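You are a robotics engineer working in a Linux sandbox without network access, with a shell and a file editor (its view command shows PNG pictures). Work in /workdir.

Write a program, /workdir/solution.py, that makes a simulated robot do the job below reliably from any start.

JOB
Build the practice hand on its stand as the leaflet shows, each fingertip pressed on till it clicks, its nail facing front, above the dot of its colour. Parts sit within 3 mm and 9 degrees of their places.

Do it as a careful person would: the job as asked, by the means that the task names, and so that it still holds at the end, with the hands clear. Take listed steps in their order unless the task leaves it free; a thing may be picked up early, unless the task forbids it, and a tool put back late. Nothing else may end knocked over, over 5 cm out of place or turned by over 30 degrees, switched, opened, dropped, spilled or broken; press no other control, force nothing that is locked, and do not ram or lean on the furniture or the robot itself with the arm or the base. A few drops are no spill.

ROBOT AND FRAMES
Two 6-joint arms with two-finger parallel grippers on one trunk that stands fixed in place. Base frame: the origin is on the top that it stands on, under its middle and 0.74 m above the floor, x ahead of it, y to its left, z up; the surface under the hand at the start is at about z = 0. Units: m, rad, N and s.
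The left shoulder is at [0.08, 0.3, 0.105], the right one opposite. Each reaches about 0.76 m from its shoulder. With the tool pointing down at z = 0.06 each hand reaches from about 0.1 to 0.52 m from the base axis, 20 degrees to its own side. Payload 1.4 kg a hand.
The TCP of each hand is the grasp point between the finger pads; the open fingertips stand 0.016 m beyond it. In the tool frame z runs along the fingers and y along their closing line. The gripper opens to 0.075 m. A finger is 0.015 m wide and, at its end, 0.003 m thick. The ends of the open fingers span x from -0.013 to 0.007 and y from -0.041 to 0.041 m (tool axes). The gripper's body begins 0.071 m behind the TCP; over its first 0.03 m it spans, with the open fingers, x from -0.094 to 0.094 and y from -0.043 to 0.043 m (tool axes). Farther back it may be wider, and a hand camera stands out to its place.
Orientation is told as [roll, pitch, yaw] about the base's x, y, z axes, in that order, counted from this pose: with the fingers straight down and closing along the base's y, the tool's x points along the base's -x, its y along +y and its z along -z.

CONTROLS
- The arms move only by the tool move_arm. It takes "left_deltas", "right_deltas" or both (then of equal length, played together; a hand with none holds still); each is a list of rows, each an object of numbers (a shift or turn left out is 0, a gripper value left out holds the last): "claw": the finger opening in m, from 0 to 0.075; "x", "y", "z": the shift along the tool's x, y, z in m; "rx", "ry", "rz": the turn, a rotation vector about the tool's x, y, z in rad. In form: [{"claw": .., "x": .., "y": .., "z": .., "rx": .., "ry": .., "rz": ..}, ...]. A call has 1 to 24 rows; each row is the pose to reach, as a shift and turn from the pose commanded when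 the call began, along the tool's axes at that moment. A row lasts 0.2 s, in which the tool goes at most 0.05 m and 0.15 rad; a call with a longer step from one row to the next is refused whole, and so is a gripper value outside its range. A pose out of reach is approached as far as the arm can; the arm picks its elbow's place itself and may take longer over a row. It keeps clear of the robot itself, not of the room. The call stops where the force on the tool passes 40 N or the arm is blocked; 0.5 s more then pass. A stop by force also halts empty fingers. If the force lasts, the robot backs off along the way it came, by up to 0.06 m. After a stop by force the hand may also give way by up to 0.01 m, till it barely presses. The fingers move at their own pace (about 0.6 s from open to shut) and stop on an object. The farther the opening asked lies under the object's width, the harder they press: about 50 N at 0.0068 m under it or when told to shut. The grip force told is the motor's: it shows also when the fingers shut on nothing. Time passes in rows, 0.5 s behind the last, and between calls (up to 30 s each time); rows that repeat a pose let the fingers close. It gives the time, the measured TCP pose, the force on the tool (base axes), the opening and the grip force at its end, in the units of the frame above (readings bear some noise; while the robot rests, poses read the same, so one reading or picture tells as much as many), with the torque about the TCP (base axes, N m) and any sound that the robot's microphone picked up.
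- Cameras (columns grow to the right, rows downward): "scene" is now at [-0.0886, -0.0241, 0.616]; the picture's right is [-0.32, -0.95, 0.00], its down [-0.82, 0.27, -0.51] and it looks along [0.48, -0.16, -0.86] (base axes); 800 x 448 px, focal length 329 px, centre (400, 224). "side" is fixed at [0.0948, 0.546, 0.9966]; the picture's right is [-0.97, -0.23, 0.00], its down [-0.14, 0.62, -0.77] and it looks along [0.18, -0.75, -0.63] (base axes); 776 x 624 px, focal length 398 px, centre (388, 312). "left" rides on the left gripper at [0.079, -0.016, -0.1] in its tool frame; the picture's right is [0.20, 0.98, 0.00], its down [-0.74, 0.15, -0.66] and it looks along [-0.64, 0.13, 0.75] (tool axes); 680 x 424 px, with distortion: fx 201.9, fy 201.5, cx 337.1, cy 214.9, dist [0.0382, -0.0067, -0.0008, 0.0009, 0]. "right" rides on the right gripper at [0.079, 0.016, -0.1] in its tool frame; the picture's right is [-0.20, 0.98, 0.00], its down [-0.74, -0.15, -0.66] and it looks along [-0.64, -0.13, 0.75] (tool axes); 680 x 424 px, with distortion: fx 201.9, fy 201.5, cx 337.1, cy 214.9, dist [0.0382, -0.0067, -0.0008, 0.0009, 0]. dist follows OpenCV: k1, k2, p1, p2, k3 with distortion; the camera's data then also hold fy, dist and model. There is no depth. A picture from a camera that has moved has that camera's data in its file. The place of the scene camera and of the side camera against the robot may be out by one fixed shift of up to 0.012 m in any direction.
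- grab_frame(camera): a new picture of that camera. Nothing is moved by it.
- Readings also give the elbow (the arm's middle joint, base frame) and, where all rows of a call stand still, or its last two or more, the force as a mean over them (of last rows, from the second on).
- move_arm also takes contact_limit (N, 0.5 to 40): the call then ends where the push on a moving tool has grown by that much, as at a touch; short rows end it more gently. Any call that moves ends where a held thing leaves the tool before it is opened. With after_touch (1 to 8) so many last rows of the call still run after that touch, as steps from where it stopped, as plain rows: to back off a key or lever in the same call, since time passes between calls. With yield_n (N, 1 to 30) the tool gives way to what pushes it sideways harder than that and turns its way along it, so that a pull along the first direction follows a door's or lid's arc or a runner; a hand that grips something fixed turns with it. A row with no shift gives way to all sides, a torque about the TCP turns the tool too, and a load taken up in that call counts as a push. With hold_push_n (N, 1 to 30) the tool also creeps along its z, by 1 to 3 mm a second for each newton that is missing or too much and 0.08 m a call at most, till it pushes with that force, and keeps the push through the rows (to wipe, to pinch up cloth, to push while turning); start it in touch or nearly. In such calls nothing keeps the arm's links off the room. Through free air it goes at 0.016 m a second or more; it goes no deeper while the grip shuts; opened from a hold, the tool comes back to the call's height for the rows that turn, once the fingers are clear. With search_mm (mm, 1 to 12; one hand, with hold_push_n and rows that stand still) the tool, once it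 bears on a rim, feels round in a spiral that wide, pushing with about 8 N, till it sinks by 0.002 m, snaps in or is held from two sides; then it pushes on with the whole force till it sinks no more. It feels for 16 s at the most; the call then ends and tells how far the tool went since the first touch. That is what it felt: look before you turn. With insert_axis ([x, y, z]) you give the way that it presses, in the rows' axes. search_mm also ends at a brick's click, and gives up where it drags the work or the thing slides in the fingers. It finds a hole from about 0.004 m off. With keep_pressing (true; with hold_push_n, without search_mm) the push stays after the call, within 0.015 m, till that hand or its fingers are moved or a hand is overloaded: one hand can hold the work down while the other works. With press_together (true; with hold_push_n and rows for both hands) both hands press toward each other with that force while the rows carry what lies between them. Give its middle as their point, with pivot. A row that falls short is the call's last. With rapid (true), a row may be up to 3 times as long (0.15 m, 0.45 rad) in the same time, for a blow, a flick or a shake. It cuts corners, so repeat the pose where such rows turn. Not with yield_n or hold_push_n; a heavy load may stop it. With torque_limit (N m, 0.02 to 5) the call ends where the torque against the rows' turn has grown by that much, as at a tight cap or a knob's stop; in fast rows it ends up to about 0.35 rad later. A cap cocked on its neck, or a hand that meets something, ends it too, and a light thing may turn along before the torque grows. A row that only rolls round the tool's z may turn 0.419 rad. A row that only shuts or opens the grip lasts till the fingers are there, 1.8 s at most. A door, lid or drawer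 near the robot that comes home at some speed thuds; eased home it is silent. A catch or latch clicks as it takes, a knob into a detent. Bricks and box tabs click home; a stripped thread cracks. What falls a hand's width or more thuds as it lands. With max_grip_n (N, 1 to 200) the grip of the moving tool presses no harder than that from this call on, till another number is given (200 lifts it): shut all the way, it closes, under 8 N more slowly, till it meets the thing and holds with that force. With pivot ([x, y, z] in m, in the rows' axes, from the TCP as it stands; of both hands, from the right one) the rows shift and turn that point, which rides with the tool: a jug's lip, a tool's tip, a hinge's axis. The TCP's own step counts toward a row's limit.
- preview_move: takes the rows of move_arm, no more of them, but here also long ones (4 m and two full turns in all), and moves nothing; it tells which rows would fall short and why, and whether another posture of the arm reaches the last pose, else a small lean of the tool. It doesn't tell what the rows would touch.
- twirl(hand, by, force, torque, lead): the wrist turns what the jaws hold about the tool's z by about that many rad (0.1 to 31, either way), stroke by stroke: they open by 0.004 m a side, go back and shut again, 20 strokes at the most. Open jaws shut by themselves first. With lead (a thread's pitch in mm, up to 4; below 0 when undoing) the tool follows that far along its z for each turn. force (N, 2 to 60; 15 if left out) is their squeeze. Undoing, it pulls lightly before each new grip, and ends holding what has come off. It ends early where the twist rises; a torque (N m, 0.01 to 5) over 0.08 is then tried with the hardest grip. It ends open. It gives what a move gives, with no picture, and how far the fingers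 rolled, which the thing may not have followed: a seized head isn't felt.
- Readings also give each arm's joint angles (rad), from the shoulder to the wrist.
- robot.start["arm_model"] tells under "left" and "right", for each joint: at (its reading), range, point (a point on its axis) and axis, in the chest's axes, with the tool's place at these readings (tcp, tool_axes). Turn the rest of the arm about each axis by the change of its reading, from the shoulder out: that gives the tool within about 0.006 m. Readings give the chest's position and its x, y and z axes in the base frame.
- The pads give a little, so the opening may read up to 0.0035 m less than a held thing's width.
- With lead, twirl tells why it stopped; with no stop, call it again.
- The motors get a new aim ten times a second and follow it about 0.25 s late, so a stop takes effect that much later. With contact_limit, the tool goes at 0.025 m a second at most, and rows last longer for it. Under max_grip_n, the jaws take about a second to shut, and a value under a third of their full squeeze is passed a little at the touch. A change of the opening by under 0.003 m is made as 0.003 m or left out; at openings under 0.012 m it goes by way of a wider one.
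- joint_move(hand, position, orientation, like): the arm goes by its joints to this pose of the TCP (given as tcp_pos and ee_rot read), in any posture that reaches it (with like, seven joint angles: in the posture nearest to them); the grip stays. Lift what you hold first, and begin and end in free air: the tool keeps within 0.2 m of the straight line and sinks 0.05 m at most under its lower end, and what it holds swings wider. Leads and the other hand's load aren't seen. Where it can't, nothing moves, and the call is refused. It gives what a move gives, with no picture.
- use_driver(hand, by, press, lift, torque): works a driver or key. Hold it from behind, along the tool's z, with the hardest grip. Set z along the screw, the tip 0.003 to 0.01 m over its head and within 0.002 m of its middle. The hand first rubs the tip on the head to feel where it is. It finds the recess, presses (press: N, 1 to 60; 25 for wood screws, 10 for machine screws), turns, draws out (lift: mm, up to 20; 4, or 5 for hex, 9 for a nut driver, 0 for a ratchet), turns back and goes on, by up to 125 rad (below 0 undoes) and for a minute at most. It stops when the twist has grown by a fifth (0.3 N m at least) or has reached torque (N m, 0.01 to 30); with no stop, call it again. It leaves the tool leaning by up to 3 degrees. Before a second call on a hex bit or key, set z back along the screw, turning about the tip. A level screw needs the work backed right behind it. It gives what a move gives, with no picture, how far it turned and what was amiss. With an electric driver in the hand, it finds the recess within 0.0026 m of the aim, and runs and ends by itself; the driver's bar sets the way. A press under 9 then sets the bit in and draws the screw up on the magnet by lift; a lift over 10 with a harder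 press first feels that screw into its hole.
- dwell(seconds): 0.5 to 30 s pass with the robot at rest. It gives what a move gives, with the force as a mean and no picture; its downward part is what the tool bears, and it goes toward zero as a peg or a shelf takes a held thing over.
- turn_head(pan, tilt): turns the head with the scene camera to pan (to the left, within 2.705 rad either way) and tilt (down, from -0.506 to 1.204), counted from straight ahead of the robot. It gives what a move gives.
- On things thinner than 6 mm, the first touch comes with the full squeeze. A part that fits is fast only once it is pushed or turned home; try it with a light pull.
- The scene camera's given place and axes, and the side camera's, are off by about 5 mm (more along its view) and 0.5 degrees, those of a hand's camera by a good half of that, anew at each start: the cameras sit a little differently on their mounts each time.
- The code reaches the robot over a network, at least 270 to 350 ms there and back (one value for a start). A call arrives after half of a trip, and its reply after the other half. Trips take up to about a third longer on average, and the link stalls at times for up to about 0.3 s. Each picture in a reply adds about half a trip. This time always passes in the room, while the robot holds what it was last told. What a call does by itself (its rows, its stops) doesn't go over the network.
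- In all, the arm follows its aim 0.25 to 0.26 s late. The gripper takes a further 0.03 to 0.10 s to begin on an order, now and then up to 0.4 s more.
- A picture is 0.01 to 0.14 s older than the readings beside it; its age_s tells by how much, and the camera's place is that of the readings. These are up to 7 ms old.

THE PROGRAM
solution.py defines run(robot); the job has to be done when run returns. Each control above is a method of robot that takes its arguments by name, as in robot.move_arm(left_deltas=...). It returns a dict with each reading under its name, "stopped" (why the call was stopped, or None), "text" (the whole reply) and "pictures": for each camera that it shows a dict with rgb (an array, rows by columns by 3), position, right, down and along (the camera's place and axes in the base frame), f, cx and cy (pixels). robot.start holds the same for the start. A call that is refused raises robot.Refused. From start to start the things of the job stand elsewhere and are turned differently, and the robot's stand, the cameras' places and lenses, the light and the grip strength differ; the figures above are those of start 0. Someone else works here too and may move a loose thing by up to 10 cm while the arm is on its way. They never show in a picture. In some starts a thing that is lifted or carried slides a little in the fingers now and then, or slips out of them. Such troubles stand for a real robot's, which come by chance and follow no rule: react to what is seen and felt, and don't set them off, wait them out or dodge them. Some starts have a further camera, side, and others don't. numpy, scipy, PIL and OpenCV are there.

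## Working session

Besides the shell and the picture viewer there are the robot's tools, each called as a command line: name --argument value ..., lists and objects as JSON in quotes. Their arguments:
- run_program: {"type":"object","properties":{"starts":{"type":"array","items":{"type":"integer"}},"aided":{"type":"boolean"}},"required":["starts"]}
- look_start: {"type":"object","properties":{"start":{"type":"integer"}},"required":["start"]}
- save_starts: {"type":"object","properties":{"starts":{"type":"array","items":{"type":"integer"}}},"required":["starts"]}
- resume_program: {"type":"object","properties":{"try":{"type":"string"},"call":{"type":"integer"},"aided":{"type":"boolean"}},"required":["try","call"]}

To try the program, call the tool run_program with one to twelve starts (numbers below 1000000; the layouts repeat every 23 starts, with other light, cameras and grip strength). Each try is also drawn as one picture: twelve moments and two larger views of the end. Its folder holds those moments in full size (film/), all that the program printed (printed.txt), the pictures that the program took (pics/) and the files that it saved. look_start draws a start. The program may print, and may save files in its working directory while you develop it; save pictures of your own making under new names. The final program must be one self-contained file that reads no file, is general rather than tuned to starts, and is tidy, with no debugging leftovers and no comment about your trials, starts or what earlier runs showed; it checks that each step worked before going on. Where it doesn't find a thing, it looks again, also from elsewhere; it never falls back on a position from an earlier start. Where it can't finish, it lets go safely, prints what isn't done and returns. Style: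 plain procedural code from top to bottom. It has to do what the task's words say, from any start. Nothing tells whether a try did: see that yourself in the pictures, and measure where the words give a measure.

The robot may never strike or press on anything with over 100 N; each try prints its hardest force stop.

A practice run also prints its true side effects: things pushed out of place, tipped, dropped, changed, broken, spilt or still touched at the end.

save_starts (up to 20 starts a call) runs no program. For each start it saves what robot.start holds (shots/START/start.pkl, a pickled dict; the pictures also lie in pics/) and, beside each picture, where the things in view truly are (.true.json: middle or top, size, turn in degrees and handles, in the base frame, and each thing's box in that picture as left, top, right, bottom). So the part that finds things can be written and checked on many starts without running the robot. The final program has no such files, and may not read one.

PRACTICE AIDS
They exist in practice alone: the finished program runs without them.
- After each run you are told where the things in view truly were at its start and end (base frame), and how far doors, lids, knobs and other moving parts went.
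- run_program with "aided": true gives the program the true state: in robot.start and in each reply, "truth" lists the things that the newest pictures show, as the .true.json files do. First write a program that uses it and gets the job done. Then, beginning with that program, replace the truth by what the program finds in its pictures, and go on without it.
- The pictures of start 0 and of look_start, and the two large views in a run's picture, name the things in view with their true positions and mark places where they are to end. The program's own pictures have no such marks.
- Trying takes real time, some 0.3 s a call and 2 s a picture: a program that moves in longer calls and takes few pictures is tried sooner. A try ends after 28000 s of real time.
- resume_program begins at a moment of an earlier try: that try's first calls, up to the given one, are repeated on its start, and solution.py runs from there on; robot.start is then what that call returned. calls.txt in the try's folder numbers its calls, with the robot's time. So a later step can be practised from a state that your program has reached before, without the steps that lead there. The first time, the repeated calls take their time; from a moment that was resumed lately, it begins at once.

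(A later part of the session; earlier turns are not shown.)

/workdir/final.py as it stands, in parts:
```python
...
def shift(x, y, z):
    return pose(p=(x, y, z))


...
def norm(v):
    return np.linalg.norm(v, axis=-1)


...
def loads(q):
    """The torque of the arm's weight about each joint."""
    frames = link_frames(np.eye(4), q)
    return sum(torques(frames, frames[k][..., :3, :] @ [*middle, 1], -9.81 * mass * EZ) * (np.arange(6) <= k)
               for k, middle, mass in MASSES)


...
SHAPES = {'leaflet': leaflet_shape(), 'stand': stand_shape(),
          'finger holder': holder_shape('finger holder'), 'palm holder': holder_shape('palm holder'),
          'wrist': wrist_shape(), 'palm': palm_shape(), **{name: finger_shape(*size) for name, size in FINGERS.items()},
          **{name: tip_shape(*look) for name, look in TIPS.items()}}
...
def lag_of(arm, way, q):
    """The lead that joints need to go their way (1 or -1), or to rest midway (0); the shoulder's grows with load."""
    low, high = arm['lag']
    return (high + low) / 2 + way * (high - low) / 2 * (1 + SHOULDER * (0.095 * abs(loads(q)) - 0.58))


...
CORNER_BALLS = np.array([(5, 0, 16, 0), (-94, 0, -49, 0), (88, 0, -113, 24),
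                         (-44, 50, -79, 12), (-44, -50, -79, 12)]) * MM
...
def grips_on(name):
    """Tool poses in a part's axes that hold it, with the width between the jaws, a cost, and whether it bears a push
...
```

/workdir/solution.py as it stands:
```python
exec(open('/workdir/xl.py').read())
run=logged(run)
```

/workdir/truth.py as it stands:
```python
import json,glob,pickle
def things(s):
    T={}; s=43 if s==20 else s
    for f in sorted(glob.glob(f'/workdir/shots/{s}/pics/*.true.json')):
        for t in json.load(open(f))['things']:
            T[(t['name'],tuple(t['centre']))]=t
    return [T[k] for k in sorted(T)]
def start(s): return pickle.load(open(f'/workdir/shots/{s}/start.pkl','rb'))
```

```bash
cd /workdir && cat xl.py && cat lg.py && export OMP_NUM_THREADS=1 OPENBLAS_NUM_THREADS=1 && cat old/src_052w/*.py > /tmp/oldf.py && python3 - <<'EOF'
import importlib.util,numpy as np
def load(p,n):
    s=importlib.util.spec_from_file_location(n,p); m=importlib.util.module_from_spec(s); s.loader.exec_module(m); return m
a=load('/tmp/oldf.py','a'); b=load('/workdir/final.py','b')
q=np.array([0.1,0.4,1.3,1.3,0.2,0.1]); arm=dict(lag=np.array([-a.PLAY*0.7,a.PLAY]))
print(abs(a.loads(q)-b.loads(q)).max(), abs(a.loads(np.array([q,q*0.9]))-b.loads(np.array([q,q*0.9]))).max(), abs(a.lag_of(arm,np.sign(q),q)-b.lag_of(arm,np.sign(q),q)).max())
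for n in ('palm','red tip','thumb','wrist'):
    ga,gb=a.grips_on(n),b.grips_on(n); print(n,[abs(ga[k].astype(float)-gb[k]).max() for k in ga])
    t=a.shift(0.3,0,0.0)@ga['tool']
    print((((t[:, 2] @ a.CORNER_BALLS[0].T - a.CORNER_BALLS[1]).min(1) > 0)!=(t[:, 2, :3] @ b.CORNER_BALLS[:, :3].T + t[:, 2, 3:] > b.CORNER_BALLS[:, 3]).all(1)).sum())
print(max(abs(a.SHAPES[n][k]-b.SHAPES[n][k]).max() for n in a.SHAPES for k in ('hull','coloured','corners','planes')), abs(a.ARM_DOUBT-b.ARM_DOUBT).max())
EOF
cp final.py solution.py; df -h /workdir | tail -1; free -m
```

```text
"experiment helpers: logging wrappers"
import sys; sys.path.insert(0,'/workdir')
exec(open('/workdir/dv.py').read())
import truth as TR
NV=[0]; CALLS=[0]; T0=time.process_time()
class Spy:
    def __init__(s,r): s.r=r; s.start=r.start; s.Refused=r.Refused; s.lastpic=None; s.truth=None
    def __getattr__(s,k):
        f=getattr(s.r,k)
        def g(**a):
            CALLS[0]+=1; r=f(**a)
            if k=='grab_frame': s.lastpic=r['pictures'][a['camera']]; s.truth=r.get('truth')
            else:
                extra=[l for l in r['text'].split('\n') if l and not l.startswith(('left_','right_','chest','clock','head','right joints allow','left joints allow','stops so far'))]
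                if extra or r['stopped']: print('   ! call',CALLS[0],k,r['stopped'],extra)
            return r
        return g
def state(job): return deepcopy({k:v for k,v in job.items() if k not in('robot','reading')})
def mm(v): return ' '.join('%.1f'%(x*1e3) for x in v)
def short(n): return n[:3]+n[5:6].strip()
def jpg(p): return dict(p,rgb=cv2.imencode('.png',p['rgb'])[1])
def terr(job,name):
    "error of a held part against the truth, relative to a plate in view"
    T=job['robot'].truth or []
    for ref in('stand','finger holder','palm holder'):
        r=[t for t in T if TN.get(t['name'])==ref]; c=[t for t in T if TN.get(t['name'])==name or TN.get(t['name'])=='finger' and name in('ring finger','index finger')]
        if r and c:
            P=where(job,ref); H=SHAPES[name]['hull']; mid=(H.min(0)+H.max(0))/2; est=carry(inverse(P)@where(job,name),mid)
            if norm(est[:2])>.17: continue
            Q=pose(turn(EZ*r[0]['yaw']*DEG),[*r[0]['centre'][:2],PLATES[ref]*MM]); t=min(c,key=lambda t:norm(carry(inverse(Q),np.array(t['centre']))-est))
            R=(inverse(P)@where(job,name))[:3,:3]; yaw=(np.arctan2(R[1,0],R[0,0])/DEG-(t['yaw']-r[0]['yaw'])+90)%180-90
            return ' ERR %s tilt %.0f/%d yaw %.0f'%(mm(est-carry(inverse(Q),np.array(t['centre']))),np.arccos(R[2,2])/DEG,t['tilt'],yaw)
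    return ''
_look=look
def look(job,hand,names=None,tries=1,tag=''):
    before={n:inverse(camera_of(job,hand))@where(job,n) for n in known(job)}; pre=state(job)
    v=_look(job,hand,names,tries); NV[0]+=1; os.makedirs('views',exist_ok=True)
    held=job['arms'][hand]['holds']; f=sys._getframe(1)
    tag=tag or (f.f_back.f_code.co_name+'?' if f.f_code.co_name in('make_sure','check_hold') else f.f_code.co_name)
    print('  look',NV[0],tag,' '.join('%s %.0f'%(short(n),100*x['support']) for n,x in v['lines'].items() if len(x['uv'])>25),'' if held is None else '| '+mm(offset(before[held],inverse(v['camera'])@where(job,held)))+terr(job,held))
    cv2.imwrite('views/%03d.jpg'%NV[0],draw(v,v['lines'],3,(200,70,280,220),'%d %s'%(NV[0],tag)))
    pickle.dump(dict(pic=jpg(job['robot'].lastpic),state=state(job),pre=pre,hand=hand,tag=tag),open('views/%03d.pkl'%NV[0],'wb'))
    return v
def checkpoint(job,name,**more):
    pickle.dump((state(job),more),open(f'cp_{name}.pkl','wb')); 
def resume(robot,path):
    job,more=pickle.load(open(path,'rb')); job.setdefault('rounds',[]); job['robot']=Spy(robot); note(job,robot.start if 'right_tcp_pos' in robot.start else robot.dwell(seconds=.5)); return job,more
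def desc(G): return 't%.0f p%.0f'%(np.degrees(np.arctan2((-G[2,0]),-G[2,2])),np.degrees(np.arctan2(-G[0,1],G[1,1])))
def pdesc(p): return 'stud' if p['final'] and p['cost'] else 'SEAT' if p['final'] else str(p['on'])[:1]+('sock' if p['socket'] else 'up' if p['seat'][2,2]>.9 else 'lie')
def F(job,h):
    r=job['reading']; return np.array(r.get(h+'_mean force',r[h+'_wrist_force']))
def FT(job,h): return 'F '+' '.join('%.0f'%x for x in F(job,h))+' gap %.1f'%(job['arms'][h]['gap']*1e3)
def start_of(robot): return int(os.getcwd().split('start')[-1])
def wrap(name,after):
    f=globals()[name]
    def g(*a,**k):
        c=CALLS[0]; r=f(*a,**k); after(r,CALLS[0]-c,*a,**k); return r
    g.__name__=name; globals()[name]=g
def cpu(): return 'cpu %.0f call %d'%(time.process_time()-T0,CALLS[0])
wrap('trim',lambda r,c,job,h,rid,goal,*a,**k:print('    trim',c,mm(offset(goal,where(job,h)@rid))))
wrap('land',lambda r,c,job,h,n,on,S,depth,play,aside=np.zeros(3):print('   land',mm(aside[:2]),':',mm(misfit(job,n,on,S)-np.eye(6)[2]*depth),FT(job,h)))
wrap('push',lambda r,c,job,h,n,on,S,st:print('   push','wiggle %g'%st[0][2] if len(st)>8 else '%.1f %gN'%(st[-1][0]*1e3,st[-1][1]),':',mm(r),FT(job,h)))
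wrap('let_go',lambda r,c,job,h,n,pl:print('RESULT',n,pdesc(pl),n in job['done'],mm(offset(SEATS[n][1] if pl['final'] else pl['seat'],job['things'][n]['pose'])),cpu()))
wrap('plan_moves',lambda P,c,job,n:print('PLAN',n,' > '.join(h[0].upper()+' '+desc(g['tool'])+' '+pdesc(p) for h,g,p in P)+' 0.0' if P else 'NONE',cpu()))
wrap('identify',lambda n,c,job,spot,shots:print('IDENT',n,spot['middle'],len(shots),'' if n is None else 'tilt %.0f'%(np.arccos(where(job,n)[2,2])/DEG),cpu()))
wrap('search_near',lambda r,c,job,v,n,fr,sp,*a:print('   search',n,*a,r))
wrap('check_things',lambda r,c,job,shots,n:print('CHECK missing',missing(job),cpu()))
wrap('grasp',lambda r,c,job,h,n,g:print('   grasped',FT(job,h),'of %.1f'%(g['width']*1e3)))
wrap('shove',lambda r,c,job,n:print('PLAN shoved',n,where(job,n)[:3,3],cpu()))
def attempt(step,*d):
    try: step(*d)
    except Exception as e:
        import traceback; tb=traceback.extract_tb(e.__traceback__)
        print('TROUBLE',repr(e),'>'.join('%s:%d'%(f.name,f.lineno) for f in tb if f.name not in('g','attempt','require')),cpu()); NT[0]+=1
        if NT[0]>MAXT or 'robot' in type(e).__module__.lower() and 'Refused' not in repr(e): raise SystemExit
        return False
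    return True
NT=[0]; MAXT=14
_new_job=new_job
def new_job(robot): return _new_job(Spy(robot))
_mp=move_part
def move_part(job,hand,name,grip,place):
    checkpoint(job,'%d'%CALLS[0],move=(hand,name,grip,place)); _mp(job,hand,name,grip,place)
_ov=overview
def overview(job):
    checkpoint(job,'%d'%CALLS[0]); sh=_ov(job); pickle.dump((state(job),[dict(s,picture=jpg(s['picture'])) for s in sh]),open('survey%d.pkl'%job['surveys'],'wb')); return sh
_press=press
def press(job,hand,name):
    on,S=SEATS[name]; a=misfit(job,name,on,S); fork=dict(job,**deepcopy({k:job[k] for k in('arms','things','cov','random')})); shake(fork,on); look(fork,hand,tag='engaged'); print('   engaged',mm(a),'seen',mm(misfit(fork,name,on,S)))
    _press(job,hand,name)
def logged(main):
    def run(robot):
        out=sys.stdout; sys.stdout=open('log.txt','w',buffering=1)
        try: main(robot)
        except SystemExit: pass
        except Exception:
            import traceback; traceback.print_exc(file=sys.stdout)
        print('END',cpu()); sys.stdout=out
    return run
"lg.py NNN [start]: compact summary of run logs"
import sys,glob,re
for d in sorted(glob.glob('/workdir/runs/%03d_start%s'%(int(sys.argv[1]),sys.argv[2] if len(sys.argv)>2 else '*')),key=lambda d:int(d.split('start')[-1])):
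    out=[]; cur=None
    for l in open(d+'/log.txt'):
        w=l.split()
        if not w or "['stops so far" in l: continue
        if l.startswith('PLAN'):
            p=l[5:].split(' cpu')[0]; cur=dict(t=p.replace(' finger','').replace(' tip','').replace(' SEAT',''),land=0,wig=0,x=''); out.append(cur)
        elif w[0]=='land' and cur: cur['land']+=1
        elif w[0]=='push' and cur:
            if w[1]=='wiggle': cur['wig']+=1
            elif w[2]!='2N': cur['press']=w[2]+'(%.0f,%.0f)'%(float(w[4]),float(w[5]))
        elif w[0]=='engaged' and cur: cur['x']+=' e%s/%s'%(w[3],w[10])
        elif w[0]=='search' and cur and w[-1]=='True': cur['x']+=' S!'
        elif w[0]=='!' :
            if 'snap' in l and cur: cur['x']+=' snap'
            else: out.append('\n   '+l.strip()[:200]+'\n'); 
        elif w[0] in('TROUBLE','Traceback','Not','END') or 'Error' in w[0]: out.append('\n   '+l.strip()[:260]+'\n')
        elif w[0]=='CHECK': out.append(l.split(' cpu')[0].replace('CHECK missing ','miss').replace("'",''))
        elif w[0]=='IDENT': out.append('ID '+l[6:].split('[')[0]+l.split(']')[1].split(' cpu')[0].replace(' tilt ','/').strip())
        elif w[0]=='The': out.append('BUILT')
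    print('##',d.split('/')[-1],'; '.join(o if isinstance(o,str) else o['t']+(' L%d'%o['land'] if o['land']>1 else '')+(' W%d'%o['wig'] if o['wig'] else '')+o['x']+' '+o.get('press','') for o in out).replace('\n; ','\n   ').replace('; \n','\n').replace(' ;',';').replace('\n   \n','\n').rstrip())
0.0 0.0 0.0
palm [np.float64(0.0), np.float64(0.0), np.float64(0.0), np.float64(0.0)]
0
red tip [np.float64(0.0), np.float64(0.0), np.float64(0.0), np.float64(0.0)]
0
thumb [np.float64(0.0), np.float64(0.0), np.float64(0.0), np.float64(0.0)]
0
wrist [np.float64(0.0), np.float64(0.0), np.float64(0.0), np.float64(0.0)]
0
0.0 0.0
/dev/vda        252G   16G   66G  19% /
               total        used        free      shared  buff/cache   available
Mem:            3984         393        3392          13         471        3591
Swap:              0           0           0
```

run_program --starts '[300,301,302,303,304,305,306,307]'

```text
start 300: the program ran to its end; ended at 1564 s after 700 calls; force stops 0; side effects: none; picture: runs/053_start300/film.png
truly, at the start (base frame, m): hand stand middle [0.139, 0.06, 0.012], turned 4.0 degrees; practice little finger middle [0.321, -0.217, 0.033], turned -87.0 degrees; wrist piece middle [0.228, 0.294, 0.033], turned -96.0 degrees; palm piece middle [0.333, 0.283, 0.055], turned -96.0 degrees; practice finger middle [0.316, -0.139, 0.041], turned -87.0 degrees; practice long finger middle [0.323, -0.256, 0.047], turned -87.0 degrees; practice finger middle [0.326, -0.295, 0.041], turned -87.0 degrees; blue fingertip middle [0.218, -0.184, 0.034], turned -87.0 degrees; yellow fingertip middle [0.216, -0.145, 0.034], turned -87.0 degrees; pink fingertip middle [0.223, -0.262, 0.034], turned -87.0 degrees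; red fingertip middle [0.221, -0.223, 0.034], turned -87.0 degrees; palm holder middle [0.283, 0.289, 0.01], turned -96.0 degrees; finger holder middle [0.271, -0.22, 0.012], turned -87.0 degrees; practice hand leaflet middle [0.525, 0.14, 0.133], turned -90.0 degrees; buffer block middle [0.608, -0.3, 0.023], turned -110.0 degrees; purple t-shirt middle [0.399, -0.556, 0.046], its own corners (two of the hem, then the upper outer ends) [[0.497, -0.599, 0.002], [0.465, -0.58, 0.002], [0.495, -0.517, 0.031], [0.494, -0.53, 0.004]], the middle of its top edge [0.34, -0.535, 0.079], 12% lying open
truly, at the end (base frame, m): hand stand middle [0.139, 0.06, 0.012], turned 4.0 degrees; practice little finger middle [0.105, 0.064, 0.163], turned 4.0 degrees; wrist piece middle [0.139, 0.068, 0.037], turned -175.0 degrees; palm piece middle [0.151, 0.068, 0.097], turned 5.0 degrees; practice finger middle [0.127, 0.066, 0.171], turned 5.0 degrees; practice long finger middle [0.149, 0.068, 0.177], turned 5.0 degrees; practice finger middle [0.171, 0.07, 0.171], turned 5.0 degrees; practice thumb middle [0.199, 0.072, 0.129], turned 5.0 degrees; blue fingertip middle [0.105, 0.064, 0.2], turned 2.0 degrees; teal fingertip middle [0.127, 0.066, 0.216], turned 7.0 degrees; yellow fingertip middle [0.149, 0.068, 0.228], turned 4.0 degrees; pink fingertip middle [0.171, 0.069, 0.216], turned 6.0 degrees; red fingertip middle [0.199, 0.072, 0.164], turned 5.0 degrees; purple t-shirt middle [0.399, -0.556, 0.046], its own corners (two of the hem, then the upper outer ends) [[0.497, -0.599, 0.002], [0.465, -0.58, 0.002], [0.495, -0.517, 0.031], [0.494, -0.53, 0.004]], the middle of its top edge [0.34, -0.535, 0.079], 12% lying open
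truly, parts that move: nail drill bit turns from 0 (shut) to 360 (open) degrees: -0 at the start, -0 to -0 on the way, -0 at the end
Trouble in work: the red tip does not click.
The practice hand is built.

start 301: the program ran to its end; ended at 1158 s after 519 calls; force stops 0; side effects: none; picture: runs/053_start301/film.png
truly, at the start (base frame, m): hand stand middle [0.395, -0.277, 0.012], turned 116.0 degrees; practice little finger middle [0.12, -0.127, 0.033], turned 135.0 degrees; wrist piece middle [0.685, -0.43, 0.033], turned 138.0 degrees; palm piece middle [0.614, -0.507, 0.055], turned 138.0 degrees; practice finger middle [0.175, -0.182, 0.041], turned 135.0 degrees; practice long finger middle [0.093, -0.1, 0.047], turned 135.0 degrees; practice finger middle [0.065, -0.072, 0.041], turned 135.0 degrees; practice thumb middle [0.018, -0.141, 0.027], turned 97.0 degrees; blue fingertip middle [0.219, -0.084, 0.034], turned 135.0 degrees; teal fingertip middle [0.136, -0.001, 0.034], turned 135.0 degrees; yellow fingertip middle [0.246, -0.111, 0.034], turned 135.0 degrees; pink fingertip middle [0.164, -0.029, 0.034], turned 135.0 degrees; red fingertip middle [0.191, -0.056, 0.034], turned 135.0 degrees; practice hand leaflet middle [0.283, -0.591, 0.133], turned 143.0 degrees; wax warmer middle [0.521, -0.203, -0.156], turned 135.0 degrees; palm holder middle [0.648, -0.47, 0.01], turned 138.0 degrees
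truly, at the end (base frame, m): hand stand middle [0.395, -0.277, 0.012], turned 116.0 degrees; practice little finger middle [0.402, -0.311, 0.163], turned 115.0 degrees; wrist piece middle [0.388, -0.281, 0.037], turned 115.0 degrees; palm piece middle [0.383, -0.269, 0.097], turned 115.0 degrees; practice finger middle [0.393, -0.291, 0.171], turned 115.0 degrees; practice long finger middle [0.384, -0.271, 0.177], turned -65.0 degrees; practice finger middle [0.374, -0.251, 0.171], turned 115.0 degrees; practice thumb middle [0.363, -0.226, 0.129], turned 116.0 degrees; blue fingertip middle [0.402, -0.311, 0.2], turned 115.0 degrees; teal fingertip middle [0.393, -0.291, 0.216], turned 117.0 degrees; yellow fingertip middle [0.384, -0.271, 0.228], turned 114.0 degrees; pink fingertip middle [0.374, -0.251, 0.216], turned 116.0 degrees; red fingertip middle [0.363, -0.226, 0.165], turned 116.0 degrees; practice hand leaflet middle [0.283, -0.591, 0.133], turned 143.0 degrees
The practice hand is built.

start 302: the program ran to its end; ended at 1573 s after 689 calls; force stops 0; side effects: none; picture: runs/053_start302/film.png
truly, at the start (base frame, m): hand stand middle [0.273, -0.211, 0.012], turned 57.0 degrees; practice little finger middle [0.367, -0.495, 0.033], turned -86.0 degrees; wrist piece middle [0.271, 0.119, 0.033], turned -98.0 degrees; palm piece middle [0.375, 0.104, 0.055], turned -98.0 degrees; practice finger middle [0.362, -0.418, 0.041], turned -86.0 degrees; practice long finger middle [0.369, -0.534, 0.047], turned -86.0 degrees; practice finger middle [0.372, -0.573, 0.041], turned -86.0 degrees; practice thumb middle [0.124, -0.58, 0.01], turned 98.0 degrees; blue fingertip middle [0.264, -0.463, 0.034], turned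 -86.0 degrees; teal fingertip middle [0.282, -0.595, 0.024], turned -47.0 degrees; yellow fingertip middle [0.28, -0.403, 0.024], turned -178.0 degrees; pink fingertip middle [0.269, -0.541, 0.034], turned -86.0 degrees; red fingertip middle [0.266, -0.502, 0.034], turned -86.0 degrees; finger holder middle [0.317, -0.499, 0.012], turned -86.0 degrees; palm holder middle [0.326, 0.111, 0.01], turned -98.0 degrees; purple t-shirt middle [0.449, -0.806, 0.046], its own corners (two of the hem, then the upper outer ends) [[0.547, -0.849, 0.002], [0.515, -0.83, 0.002], [0.545, -0.767, 0.031], [0.544, -0.78, 0.004]], the middle of its top edge [0.39, -0.785, 0.079], 12% lying open
truly, at the end (base frame, m): hand stand middle [0.273, -0.211, 0.012], turned 57.0 degrees; practice little finger middle [0.248, -0.235, 0.163], turned 56.0 degrees; wrist piece middle [0.266, -0.207, 0.037], turned -123.0 degrees; palm piece middle [0.273, -0.196, 0.097], turned 57.0 degrees; practice finger middle [0.259, -0.216, 0.171], turned 57.0 degrees; practice long finger middle [0.271, -0.198, 0.177], turned 57.0 degrees; practice finger middle [0.284, -0.18, 0.171], turned 57.0 degrees; practice thumb middle [0.299, -0.156, 0.129], turned 57.0 degrees; blue fingertip middle [0.248, -0.235, 0.2], turned 56.0 degrees; teal fingertip middle [0.26, -0.217, 0.216], turned 55.0 degrees; yellow fingertip middle [0.272, -0.198, 0.228], turned 58.0 degrees; pink fingertip middle [0.284, -0.18, 0.217], turned 58.0 degrees; red fingertip middle [0.3, -0.156, 0.164], turned 54.0 degrees; finger holder middle [0.317, -0.499, 0.012], turned -86.0 degrees
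The practice hand is built.

start 303: the program ran to its end; ended at 1295 s after 574 calls; force stops 0; side effects: none; picture: runs/053_start303/film.png
truly, at the start (base frame, m): hand stand middle [0.28, -0.225, 0.012], turned -18.0 degrees; practice little finger middle [0.355, -0.475, 0.033], turned -90.0 degrees; wrist piece middle [0.131, 0.127, 0.019], turned -83.0 degrees; palm piece middle [0.376, 0.144, 0.055], turned -84.0 degrees; practice finger middle [0.355, -0.397, 0.041], turned -90.0 degrees; practice long finger middle [0.355, -0.514, 0.047], turned -90.0 degrees; practice finger middle [0.355, -0.553, 0.041], turned -90.0 degrees; practice thumb middle [0.211, -0.589, 0.027], turned -92.0 degrees; blue fingertip middle [0.255, -0.436, 0.034], turned -90.0 degrees; teal fingertip middle [0.255, -0.553, 0.034], turned -90.0 degrees; yellow fingertip middle [0.236, -0.391, 0.024], turned 21.0 degrees; pink fingertip middle [0.255, -0.514, 0.034], turned -90.0 degrees; red fingertip middle [0.255, -0.475, 0.034], turned -90.0 degrees; palm holder middle [0.326, 0.139, 0.01], turned -83.0 degrees; finger holder middle [0.305, -0.475, 0.012], turned -90.0 degrees; purple t-shirt middle [0.449, -0.806, 0.046], its own corners (two of the hem, then the upper outer ends) [[0.547, -0.849, 0.002], [0.515, -0.83, 0.002], [0.545, -0.767, 0.031], [0.544, -0.78, 0.004]], the middle of its top edge [0.39, -0.785, 0.079], 12% lying open
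truly, at the end (base frame, m): hand stand middle [0.28, -0.225, 0.012], turned -18.0 degrees; practice little finger middle [0.251, -0.207, 0.163], turned -18.0 degrees; wrist piece middle [0.283, -0.217, 0.037], turned 162.0 degrees; palm piece middle [0.295, -0.221, 0.097], turned -18.0 degrees; practice finger middle [0.272, -0.214, 0.171], turned -16.0 degrees; practice long finger middle [0.292, -0.22, 0.177], turned -18.0 degrees; practice finger middle [0.314, -0.226, 0.171], turned -18.0 degrees; practice thumb middle [0.34, -0.236, 0.129], turned -18.0 degrees; blue fingertip middle [0.251, -0.207, 0.2], turned -22.0 degrees; teal fingertip middle [0.272, -0.214, 0.216], turned -18.0 degrees; yellow fingertip middle [0.293, -0.22, 0.228], turned -16.0 degrees; pink fingertip middle [0.313, -0.227, 0.216], turned -18.0 degrees; red fingertip middle [0.34, -0.236, 0.165], turned -18.0 degrees; finger holder middle [0.305, -0.475, 0.012], turned -90.0 degrees
The practice hand is built.

start 304: the program ran to its end; ended at 1446 s after 634 calls; force stops 0; side effects: none; picture: runs/053_start304/film.png
truly, at the start (base frame, m): hand stand middle [0.223, -0.202, 0.012], turned 109.0 degrees; practice little finger middle [0.355, -0.475, 0.033], turned -90.0 degrees; wrist piece middle [0.184, 0.135, 0.033], turned -103.0 degrees; palm piece middle [0.286, 0.11, 0.055], turned -103.0 degrees; practice finger middle [0.355, -0.397, 0.041], turned -90.0 degrees; practice long finger middle [0.355, -0.514, 0.047], turned -90.0 degrees; practice finger middle [0.355, -0.553, 0.041], turned -90.0 degrees; practice thumb middle [0.323, -0.308, 0.01], turned 175.0 degrees; blue fingertip middle [0.255, -0.436, 0.034], turned -90.0 degrees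; teal fingertip middle [0.255, -0.553, 0.034], turned -90.0 degrees; yellow fingertip middle [0.239, -0.399, 0.024], turned 154.0 degrees; pink fingertip middle [0.236, -0.524, 0.024], turned -2.0 degrees; red fingertip middle [0.255, -0.475, 0.034], turned -90.0 degrees; finger holder middle [0.305, -0.475, 0.012], turned -90.0 degrees; palm holder middle [0.238, 0.122, 0.01], turned -103.0 degrees; purple t-shirt middle [0.449, -0.806, 0.046], its own corners (two of the hem, then the upper outer ends) [[0.547, -0.849, 0.002], [0.515, -0.83, 0.002], [0.545, -0.767, 0.031], [0.544, -0.78, 0.004]], the middle of its top edge [0.39, -0.785, 0.079], 12% lying open
truly, at the end (base frame, m): hand stand middle [0.223, -0.202, 0.012], turned 109.0 degrees; practice little finger middle [0.226, -0.237, 0.163], turned -71.0 degrees; wrist piece middle [0.215, -0.205, 0.037], turned -71.0 degrees; palm piece middle [0.211, -0.193, 0.097], turned 109.0 degrees; practice finger middle [0.218, -0.216, 0.171], turned -71.0 degrees; practice long finger middle [0.211, -0.195, 0.177], turned -71.0 degrees; practice finger middle [0.204, -0.174, 0.171], turned -71.0 degrees; practice thumb middle [0.195, -0.147, 0.129], turned 109.0 degrees; blue fingertip middle [0.226, -0.236, 0.2], turned 109.0 degrees; teal fingertip middle [0.219, -0.216, 0.216], turned 110.0 degrees; yellow fingertip middle [0.212, -0.194, 0.228], turned 107.0 degrees; pink fingertip middle [0.205, -0.174, 0.217], turned 109.0 degrees; red fingertip middle [0.196, -0.147, 0.165], turned 108.0 degrees; finger holder middle [0.305, -0.475, 0.012], turned -90.0 degrees; purple t-shirt middle [0.449, -0.806, 0.046], its own corners (two of the hem, then the upper outer ends) [[0.547, -0.849, 0.002], [0.515,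 -0.83, 0.002], [0.545, -0.767, 0.031], [0.544, -0.78, 0.004]], the middle of its top edge [0.39, -0.785, 0.079], 12% lying open
truly, parts that move: nail drill bit turns from 0 (shut) to 360 (open) degrees: -0 at the start, -0 to -0 on the way, -0 at the end
The practice hand is built.

start 305: the program ran to its end; ended at 1787 s after 762 calls; force stops 0; side effects: none; picture: runs/053_start305/film.png
truly, at the start (base frame, m): hand stand middle [0.247, -0.209, 0.012], turned 75.0 degrees; practice little finger middle [0.355, -0.475, 0.033], turned -90.0 degrees; wrist piece middle [0.205, 0.099, 0.033], turned -93.0 degrees; palm piece middle [0.31, 0.093, 0.055], turned -93.0 degrees; practice finger middle [0.355, -0.397, 0.041], turned -90.0 degrees; practice long finger middle [0.355, -0.514, 0.047], turned -90.0 degrees; practice finger middle [0.355, -0.553, 0.041], turned -90.0 degrees; practice thumb middle [0.442, -0.527, 0.027], turned 161.0 degrees; blue fingertip middle [0.255, -0.436, 0.034], turned -90.0 degrees; teal fingertip middle [0.255, -0.553, 0.034], turned -90.0 degrees; yellow fingertip middle [0.255, -0.397, 0.034], turned -90.0 degrees; pink fingertip middle [0.236, -0.507, 0.024], turned -153.0 degrees; red fingertip middle [0.255, -0.475, 0.034], turned -90.0 degrees; finger holder middle [0.305, -0.475, 0.012], turned -90.0 degrees; palm holder middle [0.26, 0.097, 0.01], turned -93.0 degrees; purple t-shirt middle [0.449, -0.806, 0.046], its own corners (two of the hem, then the upper outer ends) [[0.547, -0.849, 0.002], [0.515, -0.83, 0.002], [0.545, -0.767, 0.031], [0.544, -0.78, 0.004]], the middle of its top edge [0.39, -0.785, 0.079], 12% lying open
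truly, at the end (base frame, m): hand stand middle [0.247, -0.209, 0.012], turned 75.0 degrees; practice little finger middle [0.231, -0.239, 0.163], turned -105.0 degrees; wrist piece middle [0.239, -0.207, 0.037], turned -105.0 degrees; palm piece middle [0.242, -0.194, 0.097], turned 76.0 degrees; practice finger middle [0.236, -0.217, 0.171], turned -106.0 degrees; practice long finger middle [0.241, -0.196, 0.177], turned 76.0 degrees; practice finger middle [0.247, -0.175, 0.171], turned 75.0 degrees; practice thumb middle [0.254, -0.147, 0.129], turned -103.0 degrees; blue fingertip middle [0.231, -0.239, 0.201], turned 76.0 degrees; teal fingertip middle [0.236, -0.217, 0.217], turned 78.0 degrees; yellow fingertip middle [0.241, -0.196, 0.229], turned 73.0 degrees; pink fingertip middle [0.247, -0.175, 0.216], turned 79.0 degrees; red fingertip middle [0.254, -0.147, 0.164], turned 76.0 degrees; finger holder middle [0.305, -0.475, 0.012], turned -90.0 degrees
truly, parts that move: nail drill bit turns from 0 (shut) to 360 (open) degrees: -0 at the start, -0 to -0 on the way, -0 at the end
The practice hand is built.

start 306: the program ran to its end; ended at 1297 s after 603 calls; force stops 0; side effects: none; picture: runs/053_start306/film.png
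truly, at the start (base frame, m): hand stand middle [0.398, -0.273, 0.012], turned -27.0 degrees; practice little finger middle [0.109, -0.119, 0.033], turned 135.0 degrees; wrist piece middle [0.615, -0.41, 0.033], turned 141.0 degrees; palm piece middle [0.549, -0.491, 0.055], turned 141.0 degrees; practice finger middle [0.164, -0.174, 0.041], turned 135.0 degrees; practice long finger middle [0.081, -0.091, 0.047], turned 135.0 degrees; practice finger middle [0.054, -0.063, 0.041], turned 135.0 degrees; practice thumb middle [0.25, 0.007, 0.027], turned 149.0 degrees; blue fingertip middle [0.207, -0.076, 0.034], turned 135.0 degrees; teal fingertip middle [0.125, 0.007, 0.034], turned 135.0 degrees; yellow fingertip middle [0.235, -0.104, 0.034], turned 135.0 degrees; pink fingertip middle [0.153, -0.02, 0.034], turned 135.0 degrees; red fingertip middle [0.18, -0.048, 0.034], turned 135.0 degrees; palm holder middle [0.581, -0.453, 0.01], turned 141.0 degrees; practice hand leaflet middle [0.267, -0.554, 0.133], turned 144.0 degrees; finger holder middle [0.144, -0.084, 0.012], turned 135.0 degrees
truly, at the end (base frame, m): hand stand middle [0.398, -0.273, 0.012], turned -27.0 degrees; practice little finger middle [0.371, -0.25, 0.163], turned -28.0 degrees; wrist piece middle [0.401, -0.266, 0.037], turned 152.0 degrees; palm piece middle [0.412, -0.272, 0.097], turned -28.0 degrees; practice finger middle [0.39, -0.26, 0.171], turned -28.0 degrees; practice long finger middle [0.41, -0.271, 0.177], turned -28.0 degrees; practice finger middle [0.429, -0.281, 0.171], turned -28.0 degrees; practice thumb middle [0.454, -0.294, 0.129], turned 152.0 degrees; blue fingertip middle [0.371, -0.25, 0.201], turned -26.0 degrees; teal fingertip middle [0.39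, -0.261, 0.216], turned -27.0 degrees; yellow fingertip middle [0.41, -0.271, 0.228], turned -28.0 degrees; pink fingertip middle [0.429, -0.281, 0.216], turned -29.0 degrees; red fingertip middle [0.454, -0.294, 0.165], turned -28.0 degrees; practice hand leaflet middle [0.267, -0.554, 0.133], turned 144.0 degrees
The practice hand is built.

start 307: the program ran to its end; ended at 1483 s after 664 calls; force stops 0; side effects: none; picture: runs/053_start307/film.png
truly, at the start (base frame, m): hand stand middle [0.319, -0.213, 0.012], turned 123.0 degrees; practice little finger middle [0.12, -0.127, 0.033], turned 135.0 degrees; wrist piece middle [0.531, -0.332, 0.031], turned -29.0 degrees; palm piece middle [0.438, -0.417, 0.016], turned -115.0 degrees; practice finger middle [0.175, -0.182, 0.041], turned 135.0 degrees; practice long finger middle [0.093, -0.1, 0.047], turned 135.0 degrees; practice finger middle [0.065, -0.072, 0.041], turned 135.0 degrees; practice thumb middle [0.175, -0.234, 0.027], turned -86.0 degrees; blue fingertip middle [0.219, -0.084, 0.034], turned 135.0 degrees; teal fingertip middle [0.136, -0.001, 0.034], turned 135.0 degrees; yellow fingertip middle [0.246, -0.111, 0.034], turned 135.0 degrees; pink fingertip middle [0.164, -0.029, 0.034], turned 135.0 degrees; red fingertip middle [0.191, -0.056, 0.034], turned 135.0 degrees; practice hand leaflet middle [0.303, -0.547, 0.133], turned 141.0 degrees; palm holder middle [0.615, -0.425, 0.01], turned 152.0 degrees; finger holder middle [0.156, -0.092, 0.012], turned 135.0 degrees
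truly, at the end (base frame, m): hand stand middle [0.319, -0.213, 0.012], turned 123.0 degrees; practice little finger middle [0.33, -0.246, 0.163], turned 122.0 degrees; wrist piece middle [0.313, -0.217, 0.037], turned -58.0 degrees; palm piece middle [0.306, -0.207, 0.097], turned 122.0 degrees; practice finger middle [0.318, -0.227, 0.171], turned 122.0 degrees; practice long finger middle [0.307, -0.209, 0.177], turned 122.0 degrees; practice finger middle [0.295, -0.19, 0.171], turned 122.0 degrees; practice thumb middle [0.28, -0.166, 0.129], turned -58.0 degrees; blue fingertip middle [0.33, -0.246, 0.2], turned 122.0 degrees; teal fingertip middle [0.319, -0.227, 0.216], turned 120.0 degrees; yellow fingertip middle [0.307, -0.208, 0.228], turned 123.0 degrees; pink fingertip middle [0.295, -0.19, 0.216], turned 124.0 degrees; red fingertip middle [0.28, -0.166, 0.165], turned 122.0 degrees; practice hand leaflet middle [0.303, -0.547, 0.133], turned 141.0 degrees
Trouble in work: the palm is not where it was.
The practice hand is built.
```

```bash
cd /workdir && cmp final.py solution.py && ls runs/053_start300 runs/053_start307 && for d in runs/053_*; do echo $d; cat $d/printed.txt; done; cat truth.py | head -40; grep -i -E "thud|heard" runs/053_*/calls.txt | head -20; head -5 runs/053_start307/calls.txt
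```

```text
runs/053_start300:
calls.txt
film
film.png
pics
printed.txt
solution.py

runs/053_start307:
calls.txt
film
film.png
pics
printed.txt
solution.py
runs/053_start300
Trouble in work: the red tip does not click.
The practice hand is built.
runs/053_start301
The practice hand is built.
runs/053_start302
The practice hand is built.
runs/053_start303
The practice hand is built.
runs/053_start304
The practice hand is built.
runs/053_start305
The practice hand is built.
runs/053_start306
The practice hand is built.
runs/053_start307
Trouble in work: the palm is not where it was.
The practice hand is built.
import json,glob,pickle
def things(s):
    T={}; s=43 if s==20 else s
    for f in sorted(glob.glob(f'/workdir/shots/{s}/pics/*.true.json')):
        for t in json.load(open(f))['things']:
            T[(t['name'],tuple(t['centre']))]=t
    return [T[k] for k in sorted(T)]
def start(s): return pickle.load(open(f'/workdir/shots/{s}/start.pkl','rb'))
1 0.9 s joint_move
2 4.7 s move_arm
3 9.5 s move_arm
4 10.5 s joint_move
5 14.2 s move_arm
```

View /workdir/runs/053_start307/film.png

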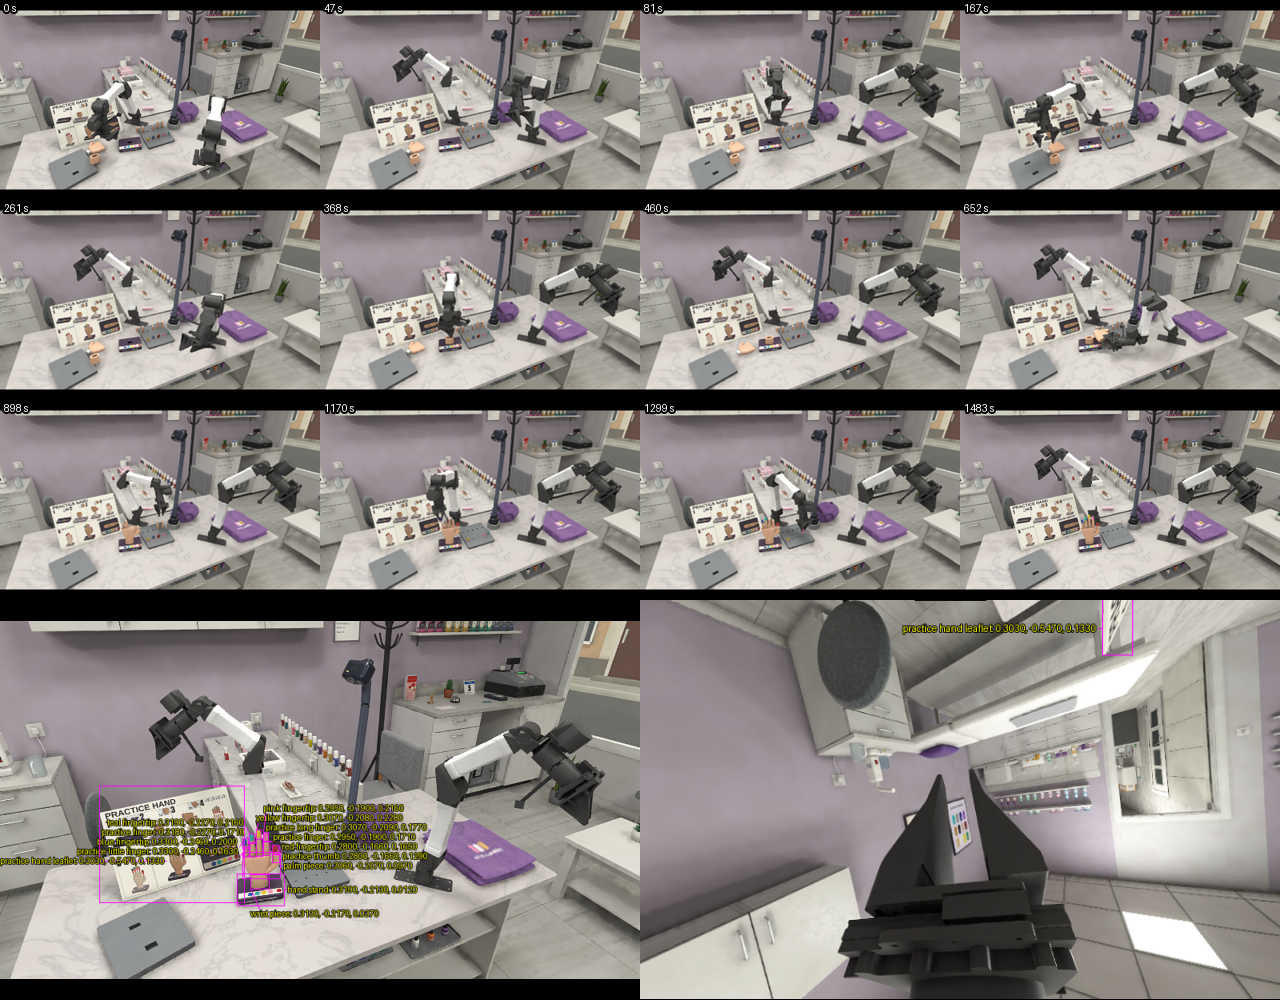

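```bash
cd /workdir && cat > meas.py <<'EOF'
"meas.py: errors of true end poses (mm, deg) against the places on the stand; rows: start, stand, then the parts in ORDER"
import numpy as np,sys
ORDER='little wrist palm ring long index thumb blue teal yellow pink red'.split()
X=dict(little=-33,wrist=0,palm=12.8,ring=-11,long=11,index=33,thumb=61,blue=-33,teal=-11,yellow=11,pink=33,red=61)
Z=dict(little=162.5,wrist=37,palm=97,ring=170.5,long=176.5,index=170.5,thumb=128.5,blue=200,teal=216,yellow=228,pink=216,red=164)
for l in open('ends.txt'):
    s,*parts=l.split('|'); st,*parts=[np.array(p.split(),float) for p in parts]
    if sys.argv[1:] and int(s)<int(sys.argv[1]): continue
    a=np.radians(st[2]); R=np.array([[np.cos(a),-np.sin(a)],[np.sin(a),np.cos(a)]]); d={};t={}
    for n,p in zip(ORDER,parts):
        d[n]=np.linalg.norm(np.r_[st[:2]+R@[X[n],8],Z[n]]-p[:3]); m=360 if n in('palm','blue','teal','yellow','pink','red') else 180
        t[n]=abs((p[3]-st[2]+m/2)%m-m/2)
    print(s,len(parts),'worst place %.1f mm (%s), worst turn %.0f deg (%s)'%(max(d.values()),max(d,key=d.get),max(t.values()),max(t,key=t.get)))
EOF
cat > ends.txt <<'EOF'
300|139 60 4|105 64 163 4|139 68 37 -175|151 68 97 5|127 66 171 5|149 68 177 5|171 70 171 5|199 72 129 5|105 64 200 2|127 66 216 7|149 68 228 4|171 69 216 6|199 72 164 5
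301|395 -277 116|402 -311 163 115|388 -281 37 115|383 -269 97 115|393 -291 171 115|384 -271 177 -65|374 -251 171 115|363 -226 129 116|402 -311 200 115|393 -291 216 117|384 -271 228 114|374 -251 216 116|363 -226 165 116
302|273 -211 57|248 -235 163 56|266 -207 37 -123|273 -196 97 57|259 -216 171 57|271 -198 177 57|284 -180 171 57|299 -156 129 57|248 -235 200 56|260 -217 216 55|272 -198 228 58|284 -180 217 58|300 -156 164 54
303|280 -225 -18|251 -207 163 -18|283 -217 37 162|295 -221 97 -18|272 -214 171 -16|292 -220 177 -18|314 -226 171 -18|340 -236 129 -18|251 -207 200 -22|272 -214 216 -18|293 -220 228 -16|313 -227 216 -18|340 -236 165 -18
304|223 -202 109|226 -237 163 -71|215 -205 37 -71|211 -193 97 109|218 -216 171 -71|211 -195 177 -71|204 -174 171 -71|195 -147 129 109|226 -236 200 109|219 -216 216 110|212 -194 228 107|205 -174 217 109|196 -147 165 108
305|247 -209 75|231 -239 163 -105|239 -207 37 -105|242 -194 97 76|236 -217 171 -106|241 -196 177 76|247 -175 171 75|254 -147 129 -103|231 -239 201 76|236 -217 217 78|241 -196 229 73|247 -175 216 79|254 -147 164 76
306|398 -273 -27|371 -250 163 -28|401 -266 37 152|412 -272 97 -28|390 -260 171 -28|410 -271 177 -28|429 -281 171 -28|454 -294 129 152|371 -250 201 -26|390 -261 216 -27|410 -271 228 -28|429 -281 216 -29|454 -294 165 -28
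307|319 -213 123|330 -246 163 122|313 -217 37 -58|306 -207 97 122|318 -227 171 122|307 -209 177 122|295 -190 171 122|280 -166 129 -58|330 -246 200 122|319 -227 216 120|307 -208 228 123|295 -190 216 124|280 -166 165 122
EOF
python3 meas.py; ls runs/053_start300/film; cp final.py old/final_053.py
```

```text
300 12 worst place 1.8 mm (little), worst turn 3 deg (teal)
301 12 worst place 2.2 mm (red), worst turn 2 deg (yellow)
302 12 worst place 1.5 mm (long), worst turn 3 deg (red)
303 12 worst place 1.7 mm (index), worst turn 4 deg (blue)
304 12 worst place 1.5 mm (ring), worst turn 2 deg (yellow)
305 12 worst place 1.5 mm (thumb), worst turn 4 deg (pink)
306 12 worst place 2.3 mm (red), worst turn 2 deg (pink)
307 12 worst place 1.4 mm (red), worst turn 3 deg (teal)
00_0s.png
01_47s.png
02_99s.png
03_186s.png
04_269s.png
05_400s.png
06_502s.png
07_697s.png
08_957s.png
09_1184s.png
10_1385s.png
11_1564s.png
```

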